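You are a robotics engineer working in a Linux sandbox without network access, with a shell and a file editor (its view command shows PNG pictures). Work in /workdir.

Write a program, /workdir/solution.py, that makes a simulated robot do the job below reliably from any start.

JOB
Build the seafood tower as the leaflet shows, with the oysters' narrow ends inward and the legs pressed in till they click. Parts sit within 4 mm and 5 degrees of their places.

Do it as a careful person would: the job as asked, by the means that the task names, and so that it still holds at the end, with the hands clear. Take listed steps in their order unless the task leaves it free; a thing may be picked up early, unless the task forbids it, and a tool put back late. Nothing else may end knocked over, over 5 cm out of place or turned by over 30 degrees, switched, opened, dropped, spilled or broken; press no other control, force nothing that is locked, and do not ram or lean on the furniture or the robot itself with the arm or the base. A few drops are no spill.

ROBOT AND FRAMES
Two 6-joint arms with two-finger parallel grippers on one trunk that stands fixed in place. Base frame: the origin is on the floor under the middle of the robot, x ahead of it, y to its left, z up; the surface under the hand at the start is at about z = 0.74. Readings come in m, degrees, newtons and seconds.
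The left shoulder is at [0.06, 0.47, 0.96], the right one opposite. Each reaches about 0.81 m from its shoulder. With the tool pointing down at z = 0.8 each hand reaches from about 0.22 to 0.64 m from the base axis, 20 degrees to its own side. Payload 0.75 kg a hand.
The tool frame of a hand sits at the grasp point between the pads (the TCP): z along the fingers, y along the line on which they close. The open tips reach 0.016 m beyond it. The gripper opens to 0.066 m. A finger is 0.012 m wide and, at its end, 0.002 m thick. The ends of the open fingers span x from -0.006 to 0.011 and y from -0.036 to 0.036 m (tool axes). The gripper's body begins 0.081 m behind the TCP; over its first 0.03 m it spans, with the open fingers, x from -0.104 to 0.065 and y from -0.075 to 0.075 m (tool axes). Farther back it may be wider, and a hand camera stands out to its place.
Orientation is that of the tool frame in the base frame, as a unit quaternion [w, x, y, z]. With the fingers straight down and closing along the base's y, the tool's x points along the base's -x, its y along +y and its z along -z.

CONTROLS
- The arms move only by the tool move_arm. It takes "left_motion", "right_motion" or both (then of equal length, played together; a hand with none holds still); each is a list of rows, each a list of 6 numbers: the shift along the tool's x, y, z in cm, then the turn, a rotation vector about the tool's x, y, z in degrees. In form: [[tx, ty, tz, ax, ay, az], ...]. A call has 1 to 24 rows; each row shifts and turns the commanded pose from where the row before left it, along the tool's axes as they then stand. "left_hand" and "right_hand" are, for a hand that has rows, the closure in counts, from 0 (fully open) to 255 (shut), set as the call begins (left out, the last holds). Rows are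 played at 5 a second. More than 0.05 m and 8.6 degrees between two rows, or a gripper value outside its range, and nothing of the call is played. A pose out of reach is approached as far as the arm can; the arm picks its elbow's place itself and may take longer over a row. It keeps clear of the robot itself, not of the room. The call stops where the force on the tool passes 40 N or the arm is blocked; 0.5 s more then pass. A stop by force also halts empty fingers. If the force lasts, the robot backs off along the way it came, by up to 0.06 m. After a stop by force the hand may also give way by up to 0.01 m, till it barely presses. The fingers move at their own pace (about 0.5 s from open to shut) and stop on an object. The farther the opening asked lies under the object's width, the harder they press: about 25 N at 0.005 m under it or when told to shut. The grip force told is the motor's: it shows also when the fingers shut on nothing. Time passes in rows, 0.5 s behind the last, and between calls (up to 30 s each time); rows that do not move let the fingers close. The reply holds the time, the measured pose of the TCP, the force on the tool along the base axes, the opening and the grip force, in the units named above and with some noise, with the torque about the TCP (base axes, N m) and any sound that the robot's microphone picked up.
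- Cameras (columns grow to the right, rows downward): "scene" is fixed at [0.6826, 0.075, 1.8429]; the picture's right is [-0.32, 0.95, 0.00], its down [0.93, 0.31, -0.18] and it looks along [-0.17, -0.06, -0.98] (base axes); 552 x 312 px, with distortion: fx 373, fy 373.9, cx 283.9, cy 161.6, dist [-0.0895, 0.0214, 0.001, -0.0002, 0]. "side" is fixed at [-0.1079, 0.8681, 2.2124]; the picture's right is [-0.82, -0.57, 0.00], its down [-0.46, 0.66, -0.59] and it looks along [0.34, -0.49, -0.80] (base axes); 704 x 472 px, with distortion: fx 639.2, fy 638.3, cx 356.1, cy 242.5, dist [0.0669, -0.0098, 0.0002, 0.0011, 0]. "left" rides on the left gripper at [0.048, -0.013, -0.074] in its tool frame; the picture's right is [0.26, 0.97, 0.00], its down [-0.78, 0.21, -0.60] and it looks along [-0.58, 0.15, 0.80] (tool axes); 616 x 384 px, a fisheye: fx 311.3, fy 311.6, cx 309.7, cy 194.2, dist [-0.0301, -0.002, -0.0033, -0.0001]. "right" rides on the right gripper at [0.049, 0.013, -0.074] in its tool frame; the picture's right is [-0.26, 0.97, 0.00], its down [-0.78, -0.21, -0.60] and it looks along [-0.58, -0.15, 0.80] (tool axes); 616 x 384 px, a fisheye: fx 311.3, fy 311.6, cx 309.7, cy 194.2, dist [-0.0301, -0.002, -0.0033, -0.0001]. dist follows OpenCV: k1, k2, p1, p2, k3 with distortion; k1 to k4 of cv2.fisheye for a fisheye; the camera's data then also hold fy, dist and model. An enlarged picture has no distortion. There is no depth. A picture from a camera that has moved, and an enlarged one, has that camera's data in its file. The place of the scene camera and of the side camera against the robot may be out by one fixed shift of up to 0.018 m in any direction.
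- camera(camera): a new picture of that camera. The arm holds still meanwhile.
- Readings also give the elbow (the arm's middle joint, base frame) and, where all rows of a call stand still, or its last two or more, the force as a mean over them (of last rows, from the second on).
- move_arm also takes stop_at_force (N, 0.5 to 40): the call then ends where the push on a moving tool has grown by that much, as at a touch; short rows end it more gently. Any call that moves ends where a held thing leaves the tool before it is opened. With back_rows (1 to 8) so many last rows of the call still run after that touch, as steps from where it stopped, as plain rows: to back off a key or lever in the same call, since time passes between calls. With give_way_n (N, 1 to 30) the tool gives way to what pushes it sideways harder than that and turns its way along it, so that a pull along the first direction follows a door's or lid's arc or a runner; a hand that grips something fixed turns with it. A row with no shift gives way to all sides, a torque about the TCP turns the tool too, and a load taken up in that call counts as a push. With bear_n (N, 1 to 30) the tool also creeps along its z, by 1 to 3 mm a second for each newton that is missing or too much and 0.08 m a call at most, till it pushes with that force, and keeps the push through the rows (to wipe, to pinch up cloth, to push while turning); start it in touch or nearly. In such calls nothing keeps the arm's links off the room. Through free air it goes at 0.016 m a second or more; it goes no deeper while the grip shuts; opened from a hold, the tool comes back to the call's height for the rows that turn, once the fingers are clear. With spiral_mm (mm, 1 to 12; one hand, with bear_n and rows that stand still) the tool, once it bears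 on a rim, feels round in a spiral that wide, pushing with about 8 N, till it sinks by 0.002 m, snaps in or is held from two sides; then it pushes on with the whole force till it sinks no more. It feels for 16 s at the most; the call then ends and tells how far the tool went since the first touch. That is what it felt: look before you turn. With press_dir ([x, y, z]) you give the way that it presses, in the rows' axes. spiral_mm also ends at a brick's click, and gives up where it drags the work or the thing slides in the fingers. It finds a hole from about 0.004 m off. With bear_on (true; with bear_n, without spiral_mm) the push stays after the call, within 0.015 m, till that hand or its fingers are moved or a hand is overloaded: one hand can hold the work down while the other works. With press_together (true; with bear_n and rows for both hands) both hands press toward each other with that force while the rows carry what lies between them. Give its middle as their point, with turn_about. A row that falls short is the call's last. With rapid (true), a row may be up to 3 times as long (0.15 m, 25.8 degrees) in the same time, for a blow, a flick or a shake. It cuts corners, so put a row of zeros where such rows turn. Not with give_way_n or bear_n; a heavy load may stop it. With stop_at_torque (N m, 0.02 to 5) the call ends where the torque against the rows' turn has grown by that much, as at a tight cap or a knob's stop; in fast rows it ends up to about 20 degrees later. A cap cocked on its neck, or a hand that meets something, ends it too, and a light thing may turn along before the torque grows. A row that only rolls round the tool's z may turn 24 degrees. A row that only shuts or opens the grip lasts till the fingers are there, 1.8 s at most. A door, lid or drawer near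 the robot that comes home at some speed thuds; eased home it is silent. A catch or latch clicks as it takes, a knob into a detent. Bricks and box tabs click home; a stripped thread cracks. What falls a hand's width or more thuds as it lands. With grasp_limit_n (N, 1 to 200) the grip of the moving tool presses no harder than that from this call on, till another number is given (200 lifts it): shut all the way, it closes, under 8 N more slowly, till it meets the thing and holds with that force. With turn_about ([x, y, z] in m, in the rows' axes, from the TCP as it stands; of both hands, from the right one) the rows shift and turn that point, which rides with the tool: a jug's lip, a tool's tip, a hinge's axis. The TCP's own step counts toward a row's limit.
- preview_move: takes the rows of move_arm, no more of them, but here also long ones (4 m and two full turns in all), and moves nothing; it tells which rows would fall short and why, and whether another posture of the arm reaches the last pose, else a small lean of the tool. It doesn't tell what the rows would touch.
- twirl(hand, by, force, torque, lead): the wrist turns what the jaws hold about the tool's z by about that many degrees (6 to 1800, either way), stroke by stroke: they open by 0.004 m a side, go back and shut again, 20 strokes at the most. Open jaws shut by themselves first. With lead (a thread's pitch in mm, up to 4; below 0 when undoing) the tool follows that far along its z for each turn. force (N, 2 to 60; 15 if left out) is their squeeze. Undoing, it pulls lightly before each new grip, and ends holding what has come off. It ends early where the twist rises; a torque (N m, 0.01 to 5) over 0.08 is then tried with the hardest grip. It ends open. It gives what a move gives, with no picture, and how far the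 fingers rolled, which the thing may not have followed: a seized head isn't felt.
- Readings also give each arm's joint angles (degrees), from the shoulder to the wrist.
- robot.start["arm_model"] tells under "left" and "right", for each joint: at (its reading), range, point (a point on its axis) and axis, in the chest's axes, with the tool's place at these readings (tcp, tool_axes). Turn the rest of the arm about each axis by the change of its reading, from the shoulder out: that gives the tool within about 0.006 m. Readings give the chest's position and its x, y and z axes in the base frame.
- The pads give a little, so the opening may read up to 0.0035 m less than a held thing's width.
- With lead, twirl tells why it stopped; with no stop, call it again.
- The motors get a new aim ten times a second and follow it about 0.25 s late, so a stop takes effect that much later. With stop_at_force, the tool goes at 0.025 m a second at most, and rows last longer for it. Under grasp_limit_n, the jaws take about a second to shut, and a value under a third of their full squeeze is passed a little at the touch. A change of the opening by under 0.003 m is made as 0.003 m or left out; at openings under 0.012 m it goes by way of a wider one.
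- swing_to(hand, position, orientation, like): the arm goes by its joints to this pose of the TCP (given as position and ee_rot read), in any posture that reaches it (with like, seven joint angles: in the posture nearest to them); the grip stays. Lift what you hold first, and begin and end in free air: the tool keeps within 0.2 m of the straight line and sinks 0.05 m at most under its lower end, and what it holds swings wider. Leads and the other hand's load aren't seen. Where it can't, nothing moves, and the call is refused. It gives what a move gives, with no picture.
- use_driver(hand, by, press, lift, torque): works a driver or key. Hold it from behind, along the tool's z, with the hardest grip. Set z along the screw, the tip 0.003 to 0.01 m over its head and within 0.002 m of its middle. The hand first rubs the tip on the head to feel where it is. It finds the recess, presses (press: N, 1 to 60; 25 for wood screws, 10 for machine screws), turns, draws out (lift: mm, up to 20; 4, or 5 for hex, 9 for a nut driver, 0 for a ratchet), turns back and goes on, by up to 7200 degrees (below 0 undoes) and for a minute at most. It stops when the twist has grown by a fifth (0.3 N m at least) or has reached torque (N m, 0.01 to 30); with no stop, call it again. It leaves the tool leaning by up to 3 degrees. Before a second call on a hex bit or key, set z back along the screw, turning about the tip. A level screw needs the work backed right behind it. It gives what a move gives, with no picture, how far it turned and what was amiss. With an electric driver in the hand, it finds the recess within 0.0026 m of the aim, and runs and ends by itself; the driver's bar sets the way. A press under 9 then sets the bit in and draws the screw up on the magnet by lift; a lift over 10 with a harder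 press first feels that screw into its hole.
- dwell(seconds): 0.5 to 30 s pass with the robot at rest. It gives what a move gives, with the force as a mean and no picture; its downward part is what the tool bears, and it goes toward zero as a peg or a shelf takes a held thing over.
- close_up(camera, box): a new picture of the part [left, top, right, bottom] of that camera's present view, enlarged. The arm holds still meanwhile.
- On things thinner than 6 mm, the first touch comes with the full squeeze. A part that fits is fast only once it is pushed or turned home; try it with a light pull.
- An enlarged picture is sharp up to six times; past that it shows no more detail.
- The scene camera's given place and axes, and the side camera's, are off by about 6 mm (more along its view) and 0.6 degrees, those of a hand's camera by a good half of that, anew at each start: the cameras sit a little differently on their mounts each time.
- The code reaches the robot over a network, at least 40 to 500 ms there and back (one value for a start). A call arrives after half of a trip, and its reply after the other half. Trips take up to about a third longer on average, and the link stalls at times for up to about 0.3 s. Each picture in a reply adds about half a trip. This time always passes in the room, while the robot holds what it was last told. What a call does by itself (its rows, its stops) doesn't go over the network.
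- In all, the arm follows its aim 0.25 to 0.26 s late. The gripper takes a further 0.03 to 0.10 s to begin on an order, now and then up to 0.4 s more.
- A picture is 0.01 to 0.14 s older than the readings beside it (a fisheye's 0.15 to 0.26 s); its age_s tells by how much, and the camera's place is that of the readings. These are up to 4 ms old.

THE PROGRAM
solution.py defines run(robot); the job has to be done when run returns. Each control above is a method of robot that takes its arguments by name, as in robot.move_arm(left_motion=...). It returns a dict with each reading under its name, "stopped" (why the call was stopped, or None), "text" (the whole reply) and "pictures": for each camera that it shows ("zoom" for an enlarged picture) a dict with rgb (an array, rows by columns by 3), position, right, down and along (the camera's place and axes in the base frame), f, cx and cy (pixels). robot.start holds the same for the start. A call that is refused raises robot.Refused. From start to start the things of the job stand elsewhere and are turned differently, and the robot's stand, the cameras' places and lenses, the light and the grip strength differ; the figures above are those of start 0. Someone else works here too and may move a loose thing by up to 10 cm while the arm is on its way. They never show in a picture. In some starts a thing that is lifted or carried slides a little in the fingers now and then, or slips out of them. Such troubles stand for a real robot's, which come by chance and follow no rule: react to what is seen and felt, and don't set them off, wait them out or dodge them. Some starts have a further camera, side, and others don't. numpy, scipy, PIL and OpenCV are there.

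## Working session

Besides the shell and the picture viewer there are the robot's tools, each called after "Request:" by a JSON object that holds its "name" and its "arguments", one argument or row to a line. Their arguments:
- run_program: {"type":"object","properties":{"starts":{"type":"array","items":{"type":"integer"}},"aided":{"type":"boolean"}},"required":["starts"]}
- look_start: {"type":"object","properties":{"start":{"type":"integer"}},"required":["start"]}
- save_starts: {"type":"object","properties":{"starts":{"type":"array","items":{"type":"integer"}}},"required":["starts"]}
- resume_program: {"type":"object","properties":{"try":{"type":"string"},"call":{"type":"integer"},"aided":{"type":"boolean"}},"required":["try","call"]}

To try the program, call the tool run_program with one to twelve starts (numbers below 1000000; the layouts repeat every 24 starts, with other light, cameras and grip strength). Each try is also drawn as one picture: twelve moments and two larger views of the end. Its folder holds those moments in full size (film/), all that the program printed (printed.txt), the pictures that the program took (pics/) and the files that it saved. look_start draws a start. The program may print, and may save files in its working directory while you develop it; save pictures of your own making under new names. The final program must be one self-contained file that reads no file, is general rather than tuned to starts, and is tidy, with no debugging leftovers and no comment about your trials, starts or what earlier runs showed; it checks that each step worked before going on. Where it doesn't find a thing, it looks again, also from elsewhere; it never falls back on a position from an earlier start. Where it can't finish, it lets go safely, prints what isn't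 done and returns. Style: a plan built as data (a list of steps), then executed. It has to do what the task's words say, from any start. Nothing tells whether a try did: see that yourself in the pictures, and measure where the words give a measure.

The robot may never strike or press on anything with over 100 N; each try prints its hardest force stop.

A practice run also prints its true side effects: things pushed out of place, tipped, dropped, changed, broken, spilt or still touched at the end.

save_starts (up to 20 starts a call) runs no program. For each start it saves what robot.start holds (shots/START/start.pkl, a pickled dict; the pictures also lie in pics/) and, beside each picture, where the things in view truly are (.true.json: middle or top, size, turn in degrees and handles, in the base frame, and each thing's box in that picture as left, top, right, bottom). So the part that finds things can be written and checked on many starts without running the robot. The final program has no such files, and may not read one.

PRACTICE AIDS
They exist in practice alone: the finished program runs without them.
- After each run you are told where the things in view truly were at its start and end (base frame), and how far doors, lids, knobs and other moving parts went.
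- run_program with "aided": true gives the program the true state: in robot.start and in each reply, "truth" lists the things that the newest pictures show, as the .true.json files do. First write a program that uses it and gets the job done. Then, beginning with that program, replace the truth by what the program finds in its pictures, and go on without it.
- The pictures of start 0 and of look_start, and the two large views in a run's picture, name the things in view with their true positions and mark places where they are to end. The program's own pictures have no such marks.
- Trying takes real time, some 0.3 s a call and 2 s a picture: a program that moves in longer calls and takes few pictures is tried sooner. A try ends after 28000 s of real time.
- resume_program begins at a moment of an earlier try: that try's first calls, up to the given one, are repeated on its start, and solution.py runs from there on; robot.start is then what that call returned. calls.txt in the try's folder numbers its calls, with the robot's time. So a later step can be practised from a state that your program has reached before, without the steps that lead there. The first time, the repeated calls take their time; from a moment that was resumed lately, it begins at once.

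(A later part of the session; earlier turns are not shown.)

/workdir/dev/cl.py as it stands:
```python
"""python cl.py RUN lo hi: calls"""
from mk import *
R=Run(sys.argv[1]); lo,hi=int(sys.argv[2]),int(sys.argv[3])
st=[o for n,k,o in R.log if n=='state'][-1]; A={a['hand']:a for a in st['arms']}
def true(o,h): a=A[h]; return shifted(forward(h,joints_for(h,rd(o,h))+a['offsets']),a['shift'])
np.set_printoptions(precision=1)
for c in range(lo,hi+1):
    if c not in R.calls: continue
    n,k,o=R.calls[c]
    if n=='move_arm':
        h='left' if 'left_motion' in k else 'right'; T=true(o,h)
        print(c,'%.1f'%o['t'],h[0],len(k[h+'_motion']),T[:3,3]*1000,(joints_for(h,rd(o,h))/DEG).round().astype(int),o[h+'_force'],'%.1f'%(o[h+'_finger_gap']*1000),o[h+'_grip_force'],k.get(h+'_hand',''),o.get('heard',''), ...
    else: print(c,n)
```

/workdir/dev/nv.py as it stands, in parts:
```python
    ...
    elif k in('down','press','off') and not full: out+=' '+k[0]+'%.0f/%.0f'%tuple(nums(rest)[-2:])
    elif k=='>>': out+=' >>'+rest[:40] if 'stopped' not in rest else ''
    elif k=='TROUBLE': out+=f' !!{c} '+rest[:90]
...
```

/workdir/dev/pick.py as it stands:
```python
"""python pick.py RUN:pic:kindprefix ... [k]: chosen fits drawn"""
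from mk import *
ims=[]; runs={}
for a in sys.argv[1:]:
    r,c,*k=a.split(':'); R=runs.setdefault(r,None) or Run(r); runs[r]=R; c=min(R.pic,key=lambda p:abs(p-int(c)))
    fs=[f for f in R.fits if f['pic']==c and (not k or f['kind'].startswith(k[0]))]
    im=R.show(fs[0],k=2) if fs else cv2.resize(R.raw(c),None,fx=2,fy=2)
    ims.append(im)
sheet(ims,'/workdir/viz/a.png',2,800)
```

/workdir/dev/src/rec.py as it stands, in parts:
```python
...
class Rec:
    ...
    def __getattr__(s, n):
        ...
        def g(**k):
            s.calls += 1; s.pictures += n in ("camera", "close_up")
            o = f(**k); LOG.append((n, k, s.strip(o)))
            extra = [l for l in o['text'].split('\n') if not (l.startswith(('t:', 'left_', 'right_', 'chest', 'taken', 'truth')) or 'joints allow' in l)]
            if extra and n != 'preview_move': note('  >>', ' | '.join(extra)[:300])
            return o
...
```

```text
plug leg at 240 degrees on the platter: no leg is to be found
plug leg at 240 degrees on the platter: no leg is to be found
plug leg at 240 degrees on the platter: no leg is to be found
plug leg at 240 degrees on the platter: no leg is to be found
plug leg at 240 degrees on the platter: no leg is to be found
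plug leg at 240 degrees on the platter: no leg is to be found
plug leg at 240 degrees on the platter: no leg is to be found
plug leg at 240 degrees on the platter: no leg is to be found
stopping: gave up on: plug leg at 240 degrees on the platter
not done: 11 plug leg at 240 degrees on the platter

start 54: the program ran to its end; ended at 4165 s after 1649 calls; force stops 0; side effects: none; picture: runs/025_start54/film.png
truly, at the start (base frame, m): large ice platter middle [0.43, -0.061, 0.76], turned -90.0 degrees; oyster middle [0.308, 0.354, 0.755], turned 28.0 degrees; oyster middle [0.329, 0.259, 0.755], turned -6.0 degrees; oyster middle [0.33, 0.176, 0.755], turned 4.0 degrees; oyster middle [0.42, 0.343, 0.755], turned -3.0 degrees; oyster middle [0.421, 0.26, 0.755], turned 9.0 degrees; oyster middle [0.422, 0.177, 0.755], turned -2.0 degrees; lemon half middle [0.335, -0.272, 0.755], turned -90.0 degrees; lemon half middle [0.335, -0.338, 0.755], turned -90.0 degrees; lemon half middle [0.335, -0.404, 0.755], turned -90.0 degrees; sauce pot middle [0.335, -0.47, 0.761], turned -90.0 degrees; small ice dish middle [0.505, -0.34, 0.777], turned -90.0 degrees; prawn middle [0.5, 0.346, 0.752], turned 7.0 degrees; mussel middle [0.576, 0.326, 0.753], turned -156.0 degrees; prawn middle [0.501, 0.262, 0.752], turned -4.0 degrees; mussel middle [0.567, 0.261, 0.753], turned 5.0 degrees
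truly, at the end (base frame, m): large ice platter middle [0.429, -0.06, 0.76], turned -91.0 degrees; oyster middle [0.346, -0.012, 0.771], turned 149.0 degrees; oyster middle [0.348, -0.108, 0.771], turned -147.0 degrees; oyster middle [0.428, -0.155, 0.771], turned -90.0 degrees; oyster middle [0.429, 0.034, 0.771], turned 89.0 degrees; oyster middle [0.514, -0.015, 0.771], turned 31.0 degrees; oyster middle [0.516, -0.107, 0.771], turned -42.0 degrees; lemon half middle [0.485, 0.036, 0.771], turned 45.0 degrees; lemon half middle [0.471, -0.121, 0.774], turned -61.0 degrees; lemon half middle [0.317, -0.06, 0.771], turned 0.0 degrees; sauce pot middle [0.43, -0.06, 0.777], turned -90.0 degrees; small ice dish middle [0.504, -0.339, 0.777], turned -90.0 degrees; prawn middle [0.5, 0.346, 0.752], turned 7.0 degrees; mussel middle [0.576, 0.326, 0.753], turned -155.0 degrees; prawn middle [0.501, 0.262, 0.752], turned -4.0 degrees; mussel middle [0.567, 0.261, 0.753], turned 5.0 degrees
plug leg at 0 degrees on the platter: the leg does not stand in its socket
plug leg at 240 degrees on the platter: no leg is to be found
plug leg at 240 degrees on the platter: no leg is to be found
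plug leg at 240 degrees on the platter: no leg is to be found
plug leg at 240 degrees on the platter: no leg is to be found
plug leg at 240 degrees on the platter: no leg is to be found
plug leg at 240 degrees on the platter: no leg is to be found
plug leg at 240 degrees on the platter: no leg is to be found
plug leg at 240 degrees on the platter: no leg is to be found
plug leg at 240 degrees on the platter: no leg is to be found
plug leg at 240 degrees on the platter: no leg is to be found
plug leg at 240 degrees on the platter: no leg is to be found
plug leg at 240 degrees on the platter: no leg is to be found
plug leg at 240 degrees on the platter: no leg is to be found
plug leg at 240 degrees on the platter: no leg is to be found
plug leg at 240 degrees on the platter: no leg is to be found
plug leg at 240 degrees on the platter: no leg is to be found
plug leg at 240 degrees on the platter: no leg is to be found
plug leg at 240 degrees on the platter: no leg is to be found
plug leg at 240 degrees on the platter: no leg is to be found
plug leg at 240 degrees on the platter: no leg is to be found
stopping: gave up on: plug leg at 240 degrees on the platter
not done: 11 plug leg at 240 degrees on the platter

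start 55: the program ran to its end; ended at 4902 s after 1890 calls; force stops 0; side effects: none; picture: runs/025_start55/film.png
truly, at the start (base frame, m): large ice platter middle [0.435, -0.043, 0.76], turned -87.0 degrees; oyster middle [0.279, 0.352, 0.755], turned 7.0 degrees; oyster middle [0.282, 0.269, 0.755], turned -5.0 degrees; oyster middle [0.273, 0.188, 0.755], turned -77.0 degrees; oyster middle [0.371, 0.355, 0.755], turned -2.0 degrees; oyster middle [0.374, 0.272, 0.755], turned 10.0 degrees; oyster middle [0.377, 0.189, 0.755], turned -1.0 degrees; lemon half middle [0.301, -0.272, 0.755], turned -92.0 degrees; lemon half middle [0.329, -0.337, 0.755], turned 95.0 degrees; lemon half middle [0.296, -0.404, 0.755], turned -92.0 degrees; sauce pot middle [0.294, -0.47, 0.761], turned -92.0 degrees; small ice dish middle [0.468, -0.347, 0.777], turned -92.0 degrees; prawn middle [0.451, 0.36, 0.752], turned 8.0 degrees; mussel middle [0.664, 0.335, 0.749], turned -21.0 degrees; prawn middle [0.454, 0.277, 0.752], turned -3.0 degrees; mussel middle [0.52, 0.277, 0.753], turned 6.0 degrees
truly, at the end (base frame, m): large ice platter middle [0.435, -0.043, 0.76], turned -87.0 degrees; oyster middle [0.351, 0.0, 0.771], turned 154.0 degrees; oyster middle [0.355, -0.097, 0.771], turned -147.0 degrees; oyster middle [0.441, -0.138, 0.771], turned -87.0 degrees; oyster middle [0.429, 0.051, 0.771], turned 93.0 degrees; oyster middle [0.513, 0.007, 0.771], turned 31.0 degrees; oyster middle [0.519, -0.088, 0.771], turned -26.0 degrees; lemon half middle [0.486, 0.058, 0.771], turned 91.0 degrees; lemon half middle [0.495, -0.138, 0.771], turned 132.0 degrees; lemon half middle [0.323, -0.049, 0.771], turned -15.0 degrees; sauce pot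 middle [0.435, -0.043, 0.777], turned -88.0 degrees; small ice dish middle [0.43, -0.055, 0.904], turned 153.0 degrees; prawn middle [0.489, -0.04, 0.892], turned 2.0 degrees; mussel middle [0.463, -0.087, 0.892], turned -56.0 degrees; prawn middle [0.404, -0.001, 0.892], turned 122.0 degrees; mussel middle [0.451, 0.269, 0.756], turned 5.0 degrees
lay sauce pot at 0 degrees on the platter: the sauce pot was not where it had been
lay oyster at 30 degrees on the platter: the oyster was not where it had been
lay oyster at 30 degrees on the platter: the oyster was not where it had been
lay prawn at 120 degrees on the small dish: the right arm would meet the robot's body
lay mussel at 300 degrees on the small dish: the left arm would meet the robot's body
lay mussel at 60 degrees on the small dish: the left arm stopped in row 11 (left hand): the held thing left the tool; the commanded pose is now the measured one
lay mussel at 180 degrees on the small dish: no mussel is to be found
lay mussel at 180 degrees on the small dish: no mussel is to be found
lay mussel at 180 degrees on the small dish: no mussel is to be found
lay mussel at 180 degrees on the small dish: no mussel is to be found
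lay mussel at 180 degrees on the small dish: no mussel is to be found
lay mussel at 180 degrees on the small dish: no mussel is to be found
lay mussel at 180 degrees on the small dish: no mussel is to be found
lay mussel at 180 degrees on the small dish: no mussel is to be found
lay mussel at 180 degrees on the small dish: no mussel is to be found
lay mussel at 180 degrees on the small dish: no mussel is to be found
lay mussel at 180 degrees on the small dish: no mussel is to be found
lay mussel at 180 degrees on the small dish: no mussel is to be found
lay mussel at 180 degrees on the small dish: no mussel is to be found
lay mussel at 180 degrees on the small dish: no mussel is to be found
lay mussel at 180 degrees on the small dish: no mussel is to be found
lay mussel at 180 degrees on the small dish: no mussel is to be found
lay mussel at 180 degrees on the small dish: no mussel is to be found
lay mussel at 180 degrees on the small dish: no mussel is to be found
lay mussel at 180 degrees on the small dish: no mussel is to be found
lay mussel at 180 degrees on the small dish: no mussel is to be found
stopping: gave up on: lay mussel at 180 degrees on the small dish
not done: 2 lay mussel at 180 degrees on the small dish

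start 56: the program ran to its end; ended at 4064 s after 1661 calls; force stops 0; side effects: none; picture: runs/025_start56/film.png
truly, at the start (base frame, m): large ice platter middle [0.393, -0.053, 0.76], turned -91.0 degrees; oyster middle [0.282, 0.349, 0.755], turned 7.0 degrees; oyster middle [0.285, 0.266, 0.755], turned -5.0 degrees; oyster middle [0.289, 0.183, 0.755], turned 5.0 degrees; oyster middle [0.374, 0.352, 0.755], turned -2.0 degrees; oyster middle [0.377, 0.269, 0.755], turned 10.0 degrees; oyster middle [0.38, 0.186, 0.755], turned -1.0 degrees; lemon half middle [0.285, -0.272, 0.755], turned -90.0 degrees; lemon half middle [0.285, -0.338, 0.755], turned -90.0 degrees; lemon half middle [0.285, -0.404, 0.755], turned -90.0 degrees; sauce pot middle [0.285, -0.47, 0.761], turned -90.0 degrees; small ice dish middle [0.455, -0.34, 0.777], turned -90.0 degrees; prawn middle [0.453, 0.358, 0.752], turned 8.0 degrees; mussel middle [0.653, 0.249, 0.749], turned -141.0 degrees; prawn middle [0.457, 0.274, 0.752], turned -3.0 degrees; mussel middle [0.614, 0.385, 0.749], turned -109.0 degrees
truly, at the end (base frame, m): large ice platter middle [0.393, -0.053, 0.76], turned -91.0 degrees; oyster middle [0.311, -0.007, 0.771], turned 147.0 degrees; oyster middle [0.31, -0.1, 0.771], turned -151.0 degrees; oyster middle [0.393, -0.148, 0.771], turned -90.0 degrees; oyster middle [0.394, 0.04, 0.771], turned 89.0 degrees; oyster middle [0.476, -0.008, 0.771], turned 31.0 degrees; oyster middle [0.476, -0.101, 0.771], turned -30.0 degrees; lemon half middle [0.451, 0.044, 0.771], turned 134.0 degrees; lemon half middle [0.446, -0.152, 0.771], turned -91.0 degrees; lemon half middle [0.281, -0.053, 0.771], turned -16.0 degrees; sauce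 pot middle [0.395, -0.051, 0.78], turned -90.0 degrees; small ice dish middle [0.405, -0.053, 0.904], turned -91.0 degrees; prawn middle [0.367, -0.094, 0.906], turned -119.0 degrees; mussel middle [0.653, 0.249, 0.749], turned -141.0 degrees; prawn middle [0.365, -0.098, 0.892], turned -123.0 degrees; mussel middle [0.614, 0.385, 0.749], turned -109.0 degrees
lay prawn at 240 degrees on the small dish: the prawn was not where it had been
lay prawn at 240 degrees on the small dish: the prawn was not where it had been
lay prawn at 240 degrees on the small dish: no prawn is to be found
lay prawn at 240 degrees on the small dish: no prawn is to be found
lay prawn at 240 degrees on the small dish: no prawn is to be found
lay prawn at 240 degrees on the small dish: no prawn is to be found
lay prawn at 240 degrees on the small dish: no prawn is to be found
lay prawn at 240 degrees on the small dish: no prawn is to be found
lay prawn at 240 degrees on the small dish: no prawn is to be found
lay prawn at 240 degrees on the small dish: no prawn is to be found
lay prawn at 240 degrees on the small dish: no prawn is to be found
lay prawn at 240 degrees on the small dish: no prawn is to be found
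lay prawn at 240 degrees on the small dish: no prawn is to be found
lay prawn at 240 degrees on the small dish: no prawn is to be found
lay prawn at 240 degrees on the small dish: no prawn is to be found
lay prawn at 240 degrees on the small dish: no prawn is to be found
lay prawn at 240 degrees on the small dish: no prawn is to be found
lay prawn at 240 degrees on the small dish: no prawn is to be found
lay prawn at 240 degrees on the small dish: no prawn is to be found
lay prawn at 240 degrees on the small dish: no prawn is to be found
stopping: gave up on: lay prawn at 240 degrees on the small dish
not done: 7 lay prawn at 240 degrees on the small dish

start 58: the program ran to its end; ended at 1504 s after 721 calls; force stops 0; side effects: none; picture: runs/025_start58/film.png
truly, at the start (base frame, m): large ice platter middle [0.375, -0.047, 0.76], turned -90.0 degrees; oyster middle [0.283, 0.338, 0.755], turned 5.0 degrees; oyster middle [0.283, 0.255, 0.755], turned -7.0 degrees; oyster middle [0.283, 0.172, 0.755], turned 3.0 degrees; oyster middle [0.375, 0.338, 0.755], turned -4.0 degrees; oyster middle [0.375, 0.255, 0.755], turned 8.0 degrees; oyster middle [0.375, 0.172, 0.755], turned -3.0 degrees; lemon half middle [0.308, -0.274, 0.755], turned -95.0 degrees; lemon half middle [0.302, -0.34, 0.755], turned -95.0 degrees; lemon half middle [0.296, -0.406, 0.755], turned -95.0 degrees; sauce pot middle [0.29, -0.471, 0.761], turned -95.0 degrees; small ice dish middle [0.471, -0.358, 0.777], turned -95.0 degrees; prawn middle [0.455, 0.34, 0.752], turned 6.0 degrees; mussel middle [0.591, 0.31, 0.749], turned -99.0 degrees; prawn middle [0.455, 0.256, 0.752], turned -5.0 degrees; mussel middle [0.627, 0.226, 0.749], turned -80.0 degrees
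truly, at the end (base frame, m): large ice platter middle [0.375, -0.048, 0.76], turned -90.0 degrees; oyster middle [0.295, -0.001, 0.771], turned 150.0 degrees; oyster middle [0.294, -0.093, 0.771], turned -151.0 degrees; oyster middle [0.375, -0.14, 0.771], turned -90.0 degrees; oyster middle [0.376, 0.046, 0.771], turned 89.0 degrees; oyster middle [0.459, -0.002, 0.771], turned 30.0 degrees; oyster middle [0.458, -0.098, 0.771], turned -29.0 degrees; lemon half middle [0.433, 0.05, 0.771], turned 128.0 degrees; lemon half middle [0.43, -0.146, 0.771], turned -97.0 degrees; lemon half middle [0.265, -0.046, 0.771], turned -6.0 degrees; sauce pot middle [0.374, -0.047, 0.777], turned -95.0 degrees; small ice dish middle [0.386, -0.048, 0.904], turned -90.0 degrees; prawn middle [0.35, -0.003, 0.892], turned 120.0 degrees; mussel middle [0.326, -0.048, 0.892], turned 180.0 degrees; prawn middle [0.351, -0.096, 0.892], turned -121.0 degrees; mussel middle [0.401, -0.004, 0.892], turned 61.0 degrees
lay mussel at 60 degrees on the small dish: the left arm stopped in row 9 (left hand): the held thing left the tool; the commanded pose is now the measured one
check the parts on the small dish: the small dish is not to be found
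check the parts on the small dish: the small dish is not to be found
check the parts on the small dish: the small dish is not to be found
check the parts on the small dish: the small dish is not to be found
check the parts on the small dish: the small dish is not to be found
check the parts on the small dish: the small dish is not to be found
check the parts on the small dish: the small dish is not to be found
check the parts on the small dish: the small dish is not to be found
check the parts on the small dish: the small dish is not to be found
check the parts on the small dish: the small dish is not to be found

start 60: the program ran to its end; ended at 1843 s after 790 calls; force stops 0; side effects: none; picture: runs/025_start60/film.png
truly, at the start (base frame, m): large ice platter middle [0.475, -0.042, 0.76], turned -92.0 degrees; oyster middle [0.341, 0.348, 0.755], turned 5.0 degrees; oyster middle [0.341, 0.265, 0.755], turned -7.0 degrees; oyster middle [0.341, 0.182, 0.755], turned 3.0 degrees; oyster middle [0.433, 0.348, 0.755], turned -4.0 degrees; oyster middle [0.433, 0.265, 0.755], turned 8.0 degrees; oyster middle [0.433, 0.182, 0.755], turned -3.0 degrees; lemon half middle [0.317, -0.274, 0.755], turned -88.0 degrees; lemon half middle [0.32, -0.34, 0.755], turned -88.0 degrees; lemon half middle [0.322, -0.405, 0.755], turned -88.0 degrees; sauce pot middle [0.325, -0.471, 0.761], turned -88.0 degrees; small ice dish middle [0.49, -0.335, 0.777], turned -88.0 degrees; prawn middle [0.513, 0.35, 0.752], turned 6.0 degrees; mussel middle [0.721, 0.251, 0.749], turned 160.0 degrees; prawn middle [0.513, 0.267, 0.752], turned -5.0 degrees; mussel middle [0.6, 0.259, 0.753], turned -74.0 degrees
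truly, at the end (base frame, m): large ice platter middle [0.475, -0.041, 0.76], turned -92.0 degrees; oyster middle [0.394, 0.007, 0.771], turned 148.0 degrees; oyster middle [0.393, -0.085, 0.771], turned -153.0 degrees; oyster middle [0.474, -0.136, 0.771], turned -91.0 degrees; oyster middle [0.478, 0.054, 0.771], turned 89.0 degrees; oyster middle [0.559, 0.003, 0.771], turned 27.0 degrees; oyster middle [0.556, -0.089, 0.771], turned -31.0 degrees; lemon half middle [0.533, 0.054, 0.771], turned -138.0 degrees; lemon half middle [0.529, -0.138, 0.771], turned -93.0 degrees; lemon half middle [0.362, -0.037, 0.771], turned -3.0 degrees; sauce pot middle [0.475, -0.04, 0.777], turned -152.0 degrees; small ice dish middle [0.47, -0.031, 0.904], turned 28.0 degrees; prawn middle [0.45, -0.087, 0.892], turned -122.0 degrees; mussel middle [0.501, -0.087, 0.892], turned -65.0 degrees; prawn middle [0.528, -0.041, 0.892], turned -4.0 degrees; mussel middle [0.427, -0.038, 0.892], turned -180.0 degrees
lay prawn at 240 degrees on the small dish: the right arm would meet the robot's body
check the parts on the small dish: the small dish is not to be found
check the parts on the small dish: the small dish is not to be found
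check the parts on the small dish: the small dish is not to be found
check the parts on the small dish: the small dish is not to be found
check the parts on the small dish: the small dish is not to be found
check the parts on the small dish: the small dish is not to be found
check the parts on the small dish: the small dish is not to be found
check the parts on the small dish: the small dish is not to be found
check the parts on the small dish: the small dish is not to be found

start 62: the program ran to its end; ended at 3548 s after 1438 calls; force stops 0; side effects: none; picture: runs/025_start62/film.png
truly, at the start (base frame, m): large ice platter middle [0.4, -0.059, 0.76], turned -89.0 degrees; oyster middle [0.287, 0.344, 0.755], turned 6.0 degrees; oyster middle [0.288, 0.261, 0.755], turned -6.0 degrees; oyster middle [0.26, 0.161, 0.755], turned 61.0 degrees; oyster middle [0.379, 0.345, 0.755], turned -3.0 degrees; oyster middle [0.38, 0.262, 0.755], turned 9.0 degrees; oyster middle [0.381, 0.179, 0.755], turned -2.0 degrees; lemon half middle [0.299, -0.274, 0.755], turned -92.0 degrees; lemon half middle [0.297, -0.34, 0.755], turned -92.0 degrees; lemon half middle [0.295, -0.406, 0.755], turned -92.0 degrees; sauce pot middle [0.294, -0.472, 0.761], turned -92.0 degrees; small ice dish middle [0.467, -0.347, 0.777], turned -92.0 degrees; prawn middle [0.458, 0.348, 0.752], turned 7.0 degrees; mussel middle [0.669, 0.204, 0.749], turned 2.0 degrees; prawn middle [0.46, 0.265, 0.752], turned -4.0 degrees; mussel middle [0.578, 0.307, 0.749], turned -85.0 degrees
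truly, at the end (base frame, m): large ice platter middle [0.396, -0.053, 0.76], turned -89.0 degrees; oyster middle [0.312, -0.008, 0.771], turned 151.0 degrees; oyster middle [0.315, -0.102, 0.771], turned -149.0 degrees; oyster middle [0.398, -0.149, 0.771], turned -90.0 degrees; oyster middle [0.394, 0.04, 0.771], turned 91.0 degrees; oyster middle [0.479, -0.005, 0.771], turned 31.0 degrees; oyster middle [0.48, -0.1, 0.771], turned -28.0 degrees; lemon half middle [0.452, 0.044, 0.771], turned 120.0 degrees; lemon half middle [0.453, -0.15, 0.771], turned -90.0 degrees; lemon half middle [0.283, -0.056, 0.771], turned -15.0 degrees; sauce pot middle [0.396, -0.052, 0.78], turned -91.0 degrees; small ice dish middle [0.407, -0.053, 0.904], turned -89.0 degrees; prawn middle [0.368, -0.008, 0.892], turned 121.0 degrees; mussel middle [0.409, -0.078, 0.902], turned -46.0 degrees; prawn middle [0.367, -0.098, 0.892], turned -113.0 degrees; mussel middle [0.4, -0.113, 0.894], turned -86.0 degrees
lay mussel at 300 degrees on the small dish: the mussel was not where it had been
lay mussel at 300 degrees on the small dish: the mussel was not where it had been
lay mussel at 300 degrees on the small dish: the mussel was not where it had been
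lay mussel at 300 degrees on the small dish: the mussel was not where it had been
lay mussel at 300 degrees on the small dish: the mussel was not where it had been
lay mussel at 300 degrees on the small dish: no mussel is to be found
lay mussel at 300 degrees on the small dish: no mussel is to be found
lay mussel at 300 degrees on the small dish: no mussel is to be found
lay mussel at 300 degrees on the small dish: no mussel is to be found
lay mussel at 300 degrees on the small dish: no mussel is to be found
lay mussel at 300 degrees on the small dish: no mussel is to be found
lay mussel at 300 degrees on the small dish: no mussel is to be found
lay mussel at 300 degrees on the small dish: no mussel is to be found
lay mussel at 300 degrees on the small dish: no mussel is to be found
lay mussel at 300 degrees on the small dish: no mussel is to be found
lay mussel at 300 degrees on the small dish: no mussel is to be found
stopping: gave up on: lay mussel at 300 degrees on the small dish
not done: 4 lay mussel at 300 degrees on the small dish

start 63: the program ran to its end; ended at 1582 s after 778 calls; force stops 1, the hardest at 51 N; side effects: none; picture: runs/025_start63/film.png
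truly, at the start (base frame, m): large ice platter middle [0.414, -0.061, 0.76], turned -91.0 degrees; oyster middle [0.272, 0.361, 0.755], turned 149.0 degrees; oyster middle [0.291, 0.265, 0.755], turned -7.0 degrees; oyster middle [0.291, 0.182, 0.755], turned 3.0 degrees; oyster middle [0.383, 0.348, 0.755], turned -4.0 degrees; oyster middle [0.383, 0.265, 0.755], turned 8.0 degrees; oyster middle [0.383, 0.182, 0.755], turned -3.0 degrees; lemon half middle [0.264, -0.272, 0.755], turned -166.0 degrees; lemon half middle [0.285, -0.338, 0.755], turned -90.0 degrees; lemon half middle [0.285, -0.404, 0.755], turned -90.0 degrees; sauce pot middle [0.285, -0.47, 0.761], turned -90.0 degrees; small ice dish middle [0.455, -0.34, 0.777], turned -90.0 degrees; prawn middle [0.463, 0.35, 0.752], turned 6.0 degrees; mussel middle [0.634, 0.235, 0.749], turned 115.0 degrees; prawn middle [0.463, 0.267, 0.752], turned -5.0 degrees; mussel middle [0.533, 0.2, 0.753], turned 78.0 degrees
truly, at the end (base frame, m): large ice platter middle [0.414, -0.061, 0.76], turned -91.0 degrees; oyster middle [0.333, -0.015, 0.771], turned 151.0 degrees; oyster middle [0.33, -0.109, 0.771], turned -149.0 degrees; oyster middle [0.496, -0.111, 0.771], turned -30.0 degrees; oyster middle [0.416, 0.032, 0.771], turned 92.0 degrees; oyster middle [0.499, -0.012, 0.771], turned 31.0 degrees; oyster middle [0.413, -0.155, 0.771], turned -91.0 degrees; lemon half middle [0.47, 0.035, 0.771], turned -16.0 degrees; lemon half middle [0.468, -0.159, 0.771], turned -91.0 degrees; lemon half middle [0.301, -0.058, 0.771], turned -91.0 degrees; sauce pot middle [0.413, -0.06, 0.777], turned -91.0 degrees; small ice dish middle [0.426, -0.061, 0.904], turned -91.0 degrees; prawn middle [0.386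, -0.015, 0.892], turned 119.0 degrees; mussel middle [0.441, -0.016, 0.892], turned 60.0 degrees; prawn middle [0.389, -0.106, 0.892], turned -121.0 degrees; mussel middle [0.439, -0.104, 0.892], turned -61.0 degrees
lay oyster at 330 degrees on the platter: the oyster was not where it had been
lay oyster at 270 degrees on the platter: the oyster was not where it had been
lay oyster at 270 degrees on the platter: the fingers did not get round the oyster
lay oyster at 270 degrees on the platter: the oyster was not where it had been
lay oyster at 150 degrees on the platter: the left arm stopped in row 3 (left hand): the force on the tool passed its limit at 51 N (the readings are from after the stop); the commanded pose is now the measured one
lay prawn at 0 degrees on the small dish: the right arm would meet the robot's body
lay prawn at 0 degrees on the small dish: the right arm would meet the robot's body

start 64: the program ran to its end; ended at 1500 s after 718 calls; force stops 0; side effects: none; picture: runs/025_start64/film.png
truly, at the start (base frame, m): large ice platter middle [0.417, -0.058, 0.76], turned -89.0 degrees; oyster middle [0.286, 0.348, 0.755], turned 3.0 degrees; oyster middle [0.282, 0.265, 0.755], turned -9.0 degrees; oyster middle [0.278, 0.182, 0.755], turned 1.0 degrees; oyster middle [0.378, 0.344, 0.755], turned -6.0 degrees; oyster middle [0.374, 0.261, 0.755], turned 6.0 degrees; oyster middle [0.37, 0.178, 0.755], turned -5.0 degrees; lemon half middle [0.288, -0.271, 0.755], turned 124.0 degrees; lemon half middle [0.275, -0.338, 0.755], turned -91.0 degrees; lemon half middle [0.274, -0.404, 0.755], turned -91.0 degrees; sauce pot middle [0.273, -0.47, 0.761], turned -91.0 degrees; small ice dish middle [0.445, -0.344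, 0.777], turned -91.0 degrees; prawn middle [0.457, 0.342, 0.752], turned 4.0 degrees; mussel middle [0.628, 0.275, 0.749], turned -109.0 degrees; prawn middle [0.454, 0.259, 0.752], turned -7.0 degrees; mussel middle [0.525, 0.287, 0.753], turned -46.0 degrees
truly, at the end (base frame, m): large ice platter middle [0.414, -0.06, 0.76], turned -91.0 degrees; oyster middle [0.331, -0.01, 0.771], turned 149.0 degrees; oyster middle [0.331, -0.105, 0.771], turned -150.0 degrees; oyster middle [0.413, -0.153, 0.771], turned -91.0 degrees; oyster middle [0.415, 0.034, 0.771], turned 89.0 degrees; oyster middle [0.498, -0.012, 0.771], turned 32.0 degrees; oyster middle [0.495, -0.108, 0.771], turned -32.0 degrees; lemon half middle [0.471, 0.038, 0.771], turned -13.0 degrees; lemon half middle [0.468, -0.158, 0.771], turned -91.0 degrees; lemon half middle [0.301, -0.057, 0.771], turned -91.0 degrees; sauce pot middle [0.412, -0.061, 0.777], turned -91.0 degrees; small ice dish middle [0.426, -0.06, 0.904], turned -91.0 degrees; prawn middle [0.387, -0.015, 0.892], turned 120.0 degrees; mussel middle [0.628, 0.275, 0.749], turned -109.0 degrees; prawn middle [0.387, -0.106, 0.892], turned -121.0 degrees; mussel middle [0.525, 0.287, 0.753], turned -46.0 degrees
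lay oyster at 330 degrees on the platter: the right arm stopped in row 6 (right hand): the held thing left the tool; the commanded pose is now the measured one
lay oyster at 330 degrees on the platter: the right arm stopped in row 6 (right hand): the held thing left the tool; the commanded pose is now the measured one
lay oyster at 30 degrees on the platter: the right arm would meet the robot's body
lay oyster at 30 degrees on the platter: the right arm would meet the robot's body
lay oyster at 210 degrees on the platter: the oyster was not where it had been
lay mussel at 60 degrees on the small dish: no free way for the left hand
lay mussel at 60 degrees on the small dish: no free way for the left hand
lay mussel at 60 degrees on the small dish: no free way for the left hand
lay mussel at 60 degrees on the small dish: no free way for the left hand
lay mussel at 60 degrees on the small dish: no free way for the left hand
lay mussel at 60 degrees on the small dish: no free way for the left hand
lay mussel at 60 degrees on the small dish: no free way for the left hand
lay mussel at 60 degrees on the small dish: no free way for the left hand
lay mussel at 60 degrees on the small dish: no free way for the left hand
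lay mussel at 60 degrees on the small dish: no free way for the left hand
lay mussel at 60 degrees on the small dish: no free way for the left hand
lay mussel at 60 degrees on the small dish: no free way for the left hand
lay mussel at 60 degrees on the small dish: no free way for the left hand
lay mussel at 60 degrees on the small dish: no free way for the left hand
lay mussel at 60 degrees on the small dish: no free way for the left hand
lay mussel at 60 degrees on the small dish: no free way for the left hand
lay mussel at 60 degrees on the small dish: no free way for the left hand
lay mussel at 60 degrees on the small dish: no free way for the left hand
lay mussel at 60 degrees on the small dish: no free way for the left hand
lay mussel at 60 degrees on the small dish: no free way for the left hand
stopping: gave up on: lay mussel at 60 degrees on the small dish
not done: 3 lay mussel at 60 degrees on the small dish

start 65: the program ran to its end; ended at 2049 s after 901 calls; force stops 0; side effects: none; picture: runs/025_start65/film.png
truly, at the start (base frame, m): large ice platter middle [0.51, -0.043, 0.76], turned -91.0 degrees; oyster middle [0.379, 0.357, 0.755], turned 3.0 degrees; oyster middle [0.376, 0.274, 0.755], turned -9.0 degrees; oyster middle [0.374, 0.191, 0.755], turned 1.0 degrees; oyster middle [0.471, 0.355, 0.755], turned -6.0 degrees; oyster middle [0.468, 0.272, 0.755], turned 6.0 degrees; oyster middle [0.466, 0.189, 0.755], turned -5.0 degrees; lemon half middle [0.409, -0.27, 0.755], turned -97.0 degrees; lemon half middle [0.401, -0.335, 0.755], turned -97.0 degrees; lemon half middle [0.393, -0.401, 0.755], turned -97.0 degrees; sauce pot middle [0.385, -0.466, 0.761], turned -97.0 degrees; small ice dish middle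 [0.569, -0.358, 0.777], turned -97.0 degrees; prawn middle [0.55, 0.354, 0.752], turned 4.0 degrees; mussel middle [0.71, 0.251, 0.749], turned -80.0 degrees; prawn middle [0.548, 0.271, 0.752], turned -7.0 degrees; mussel middle [0.621, 0.376, 0.753], turned 167.0 degrees
truly, at the end (base frame, m): large ice platter middle [0.507, -0.045, 0.76], turned -91.0 degrees; oyster middle [0.427, 0.004, 0.771], turned 149.0 degrees; oyster middle [0.425, -0.09, 0.771], turned -150.0 degrees; oyster middle [0.507, -0.141, 0.771], turned -90.0 degrees; oyster middle [0.507, 0.051, 0.771], turned 91.0 degrees; oyster middle [0.59, 0.001, 0.771], turned 30.0 degrees; oyster middle [0.588, -0.092, 0.771], turned -32.0 degrees; lemon half middle [0.565, 0.051, 0.771], turned -34.0 degrees; lemon half middle [0.56, -0.144, 0.771], turned -98.0 degrees; lemon half middle [0.395, -0.042, 0.771], turned 172.0 degrees; sauce pot middle [0.506, -0.044, 0.777], turned -97.0 degrees; small ice dish middle [0.5, -0.055, 0.904], turned 149.0 degrees; prawn middle [0.559, -0.044, 0.892], turned -3.0 degrees; mussel middle [0.531, -0.088, 0.892], turned -62.0 degrees; prawn middle [0.479, 0.0, 0.892], turned 120.0 degrees; mussel middle [0.532, -0.002, 0.892], turned 58.0 degrees
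lay lemon half at 60 degrees on the platter: the lemon half was not where it had been
lay lemon half at 60 degrees on the platter: the lemon half was not where it had been
lay prawn at 120 degrees on the small dish: the small dish did not show where it should
lay mussel at 180 degrees on the small dish: the small dish did not show where it should
```

```bash
cd /workdir/dev; export OMP_NUM_THREADS=1; grep -h "EVAL" /workdir/runs/025*/notes.txt | cut -d' ' -f3- | cat -n; python nv.py 025_start54 | grep " leg " | cut -c1-330;  python nv.py 025_start53 | grep " leg " | cut -c1-330
```

```text
     1	sa1 1.4mm 0deg z0 t0 | oy6 2.4mm 2deg z0 t0 | le3 2.5mm 0deg z0 t0 | sm1 0.9mm 0deg z0 t0 | pr2 2.5mm 1deg z2 t0 | mu2 1.9mm 1deg z2 t0
     2	sa1 2.2mm 0deg z0 t0 | oy6 3.1mm 2deg z0 t0 | le3 2.3mm 0deg z0 t0 | sm1 1.2mm 0deg z0 t0 | pr2 1.4mm 1deg z2 t0 | mu2 1.8mm 12deg z2 t0
     3	sa1 1.0mm 0deg z0 t0 | oy6 3.4mm 3deg z0 t0 | le3 2.5mm 0deg z0 t0 | sm1 299.6mm 6deg z127 t0 | pr2 618.0mm 123deg z10 t0 | mu2 689.6mm 113deg z14 t0
     4	sa1 1.0mm 0deg z0 t0 | oy6 5.9mm 11deg z0 t0 | le3 39.0mm 0deg z4 t13 | sm1 286.4mm 1deg z127 t0 | pr2 640.6mm 124deg z10 t0 | mu2 623.4mm 145deg z10 t0
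     5	sa1 0.0mm 0deg z0 t0 | oy6 2.4mm 2deg z0 t0 | le3 1.5mm 0deg z0 t0 | sm1 2.7mm 0deg z0 t0 | pr2 1.8mm 1deg z2 t0 | mu2 269.3mm 58deg z147 t83
     6	sa1 2.8mm 0deg z2 t8 | oy6 3.0mm 2deg z0 t0 | le3 2.0mm 0deg z0 t0 | sm1 1.5mm 0deg z0 t0 | pr2 5.4mm 2deg z13 t8 | mu2 438.9mm 168deg z141 t0
     7	sa1 1.4mm 0deg z0 t0 | oy6 3.0mm 1deg z0 t0 | le3 2.8mm 0deg z0 t0 | sm1 0.5mm 0deg z0 t0 | pr2 2.4mm 1deg z2 t0 | mu2 1.5mm 1deg z2 t0
     8	sa1 1.0mm 0deg z0 t0 | oy6 2.4mm 1deg z0 t0 | le3 2.4mm 0deg z0 t0 | sm1 0.7mm 0deg z0 t0 | pr2 2.2mm 2deg z2 t0 | mu2 3.1mm 3deg z2 t0
     9	sa1 1.0mm 0deg z0 t7 | oy6 2.0mm 1deg z0 t0 | le3 2.0mm 0deg z0 t0 | sm1 0.5mm 0deg z0 t0 | pr2 5.6mm 6deg z2 t0 | mu2 27.9mm 27deg z6 t44
    10	sa1 1.4mm 0deg z0 t0 | oy6 3.5mm 3deg z0 t0 | le3 1.7mm 0deg z0 t0 | sm1 1.5mm 0deg z0 t0 | pr2 2.4mm 0deg z2 t0 | mu2 1.9mm 1deg z2 t0
    11	sa1 2.2mm 0deg z0 t0 | oy6 2.1mm 3deg z0 t0 | le3 2.1mm 0deg z0 t0 | sm1 1.5mm 0deg z0 t0 | pr2 2.4mm 1deg z2 t0 | mu2 345.6mm 168deg z141 t0
    12	sa1 1.4mm 0deg z0 t0 | oy6 2.0mm 2deg z0 t0 | le3 1.7mm 0deg z0 t0 | sm1 1.9mm 0deg z0 t0 | pr2 1.5mm 2deg z2 t0 | mu2 2.7mm 1deg z2 t0
353 leg R -15 0 4 10 G14 H[-1 -5 -1] [-3 1 0] >0 le29/16@368 H[-18 -32 10] [-26 14 0] >10 le54/20@370 H[-10 -19 4] [-14 7 0] >9 >0 place5.4 [6.2 -9.8 9.8] d-6/2 presserright -20 9.6 le4/3@383 le21/15@385 le18/13@387 le21/15@390 !!390 the leg does not stand in its socket
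390 leg R -15 0 4 10 G14 >15 >2 d7/0 d3/5 d3/9 d3/7 presserright -20 7.3 pin6.9 [0.1 3.2 3.5] p3/7 >>heard: snap p1/16 o1/2
427 leg R -5 0 1 4 G14 >3 le45/21@442 >2 d13/1 d8/2 d3/4 d3/6 d2/8 presserright -10 4.4 pin6.9 [0.3 1.5 5.3] p5/5 p5/12 >>heard: snap p-0/22 o-0/2 le0/0@474 le7/3@476 le29/2@479 le14/10@482 le0/0@485 le18/13@487 le0/0@490 le18/13@492 le3/1@495 le22/16@497 le3/1@502 le3/1@505 le12/6@507 le0/0@510 le23/16@512 le39/14@516 le9/1@518
479 leg R -20 0 7 14 >>stops so far: 1, the hardest at 45 N >>stops so far: 1, the hardest at 45 N >>stops so far: 1, the hardest at 45 N >>stops so far: 1, the hardest at 45 N >>stops so far: 1, the hardest at 45 N >>stops so far: 1, the hardest at 45 N >>stops so far: 1, the hardest at 45 N >>stops so far: 1, the hardest at 45
515 leg R -5 0 1 3 >>stops so far: 1, the hardest at 45 N >>stops so far: 1, the hardest at 45 N >>stops so far: 1, the hardest at 45 N >>stops so far: 1, the hardest at 45 N >>stops so far: 1, the hardest at 45 N >>stops so far: 1, the hardest at 45 N >>stops so far: 1, the hardest at 45 N >>stops so far: 1, the hardest at 45 N
549 leg R 0 0 0 0 >>stops so far: 1, the hardest at 45 N >>stops so far: 1, the hardest at 45 N >>stops so far: 1, the hardest at 45 N >>stops so far: 1, the hardest at 45 N >>stops so far: 1, the hardest at 45 N >>stops so far: 1, the hardest at 45 N >>stops so far: 1, the hardest at 45 N >>stops so far: 1, the hardest at 45 N 
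```

```bash
cd /workdir/dev; export OMP_NUM_THREADS=1; sed -i "s/if 'stopped' not in rest else ''/if 'stopped' not in rest and not rest.startswith('stops so far') else ''/" nv.py; sed -i "s/'taken', 'truth'))/'taken', 'truth', 'stops so far'))/" src/rec.py; python nv.py 025_start53 549 590 | cut -c1-700; python cl.py 025_start54 364 372 | cut -c1-110; python pick.py 025_start54:366:le 025_start54:368:le 025_start54:370:le 025_start54:383:le
```

```text
549 leg R 0 0 0 0 le100 pick1.9 G14 le85 H[-1 -1 -1] [-1 1 0] >0 le62 H[0 0 -1] [0 0 0] >0 pl82 place0.6 [1.1 0.7 18.7] down[0.5 0.1 11.2] 0.6 down[-0.2 -0.1 4.7] 0.1 down[2 1.1 2.2] 10.7 down[2.5 1.2 2.1] 10.9 down[2.3 0.7 2.1] 10.4 presserright 0 0.2 pl83 le34/25@578 le18/10@580 le0/0@582 !!585 the leg does not stand in its socket le37/23@589 surveyleft -0.1 0.3 ['leg']Traceback (most recent call last):
  File "/workdir/dev/cl.py", line 4, in <module>
    st=[o for n,k,o in R.log if n=='state'][-1]; A={a['hand']:a for a in st['arms']}
                                                                         ~~^^^^^^^^
KeyError: 'arms'
```

```bash
cd /workdir/dev; export OMP_NUM_THREADS=1; sed -i "s/if n=='state'\]\[-1\]/if n=='state' and 'arms' in o][-1]/" cl.py; python cl.py 025_start54 364 372 | cut -c1-110; python pick.py 025_start54:366:le 025_start54:368:le 025_start54:370:le 025_start54:383:le 025_start53:578:le 025_start53:580:le
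```

```text
364 813.4 r 1 [ 423.5 -473.9  817.6] [ -9  16 122  22  38 -84] [2.1, 0.0, 0.4] 14.0 25.0   
365 816.0 r 9 [ 421.3 -473.2  844.5] [ -9  12 121  20  43 -82] [1.1, -0.4, -1.4] 13.8 25.2   
366 camera
367 821.1 r 20 [507.8 -59.3 868.4] [ 40  45  59   6  59 -20] [0.8, 0.7, 0.2] 13.8 25.0   
368 camera
369 825.1 r 12 [506.1 -62.6 876.8] [ 32  36  85  61  35 -85] [0.9, 1.4, 0.3] 13.8 24.8   
370 camera
371 828.3 r 9 [505.6 -63.3 876.4] [  30   38   93   96   40 -119] [0.6, 0.5, -0.1] 13.8 24.8   
372 camera
```

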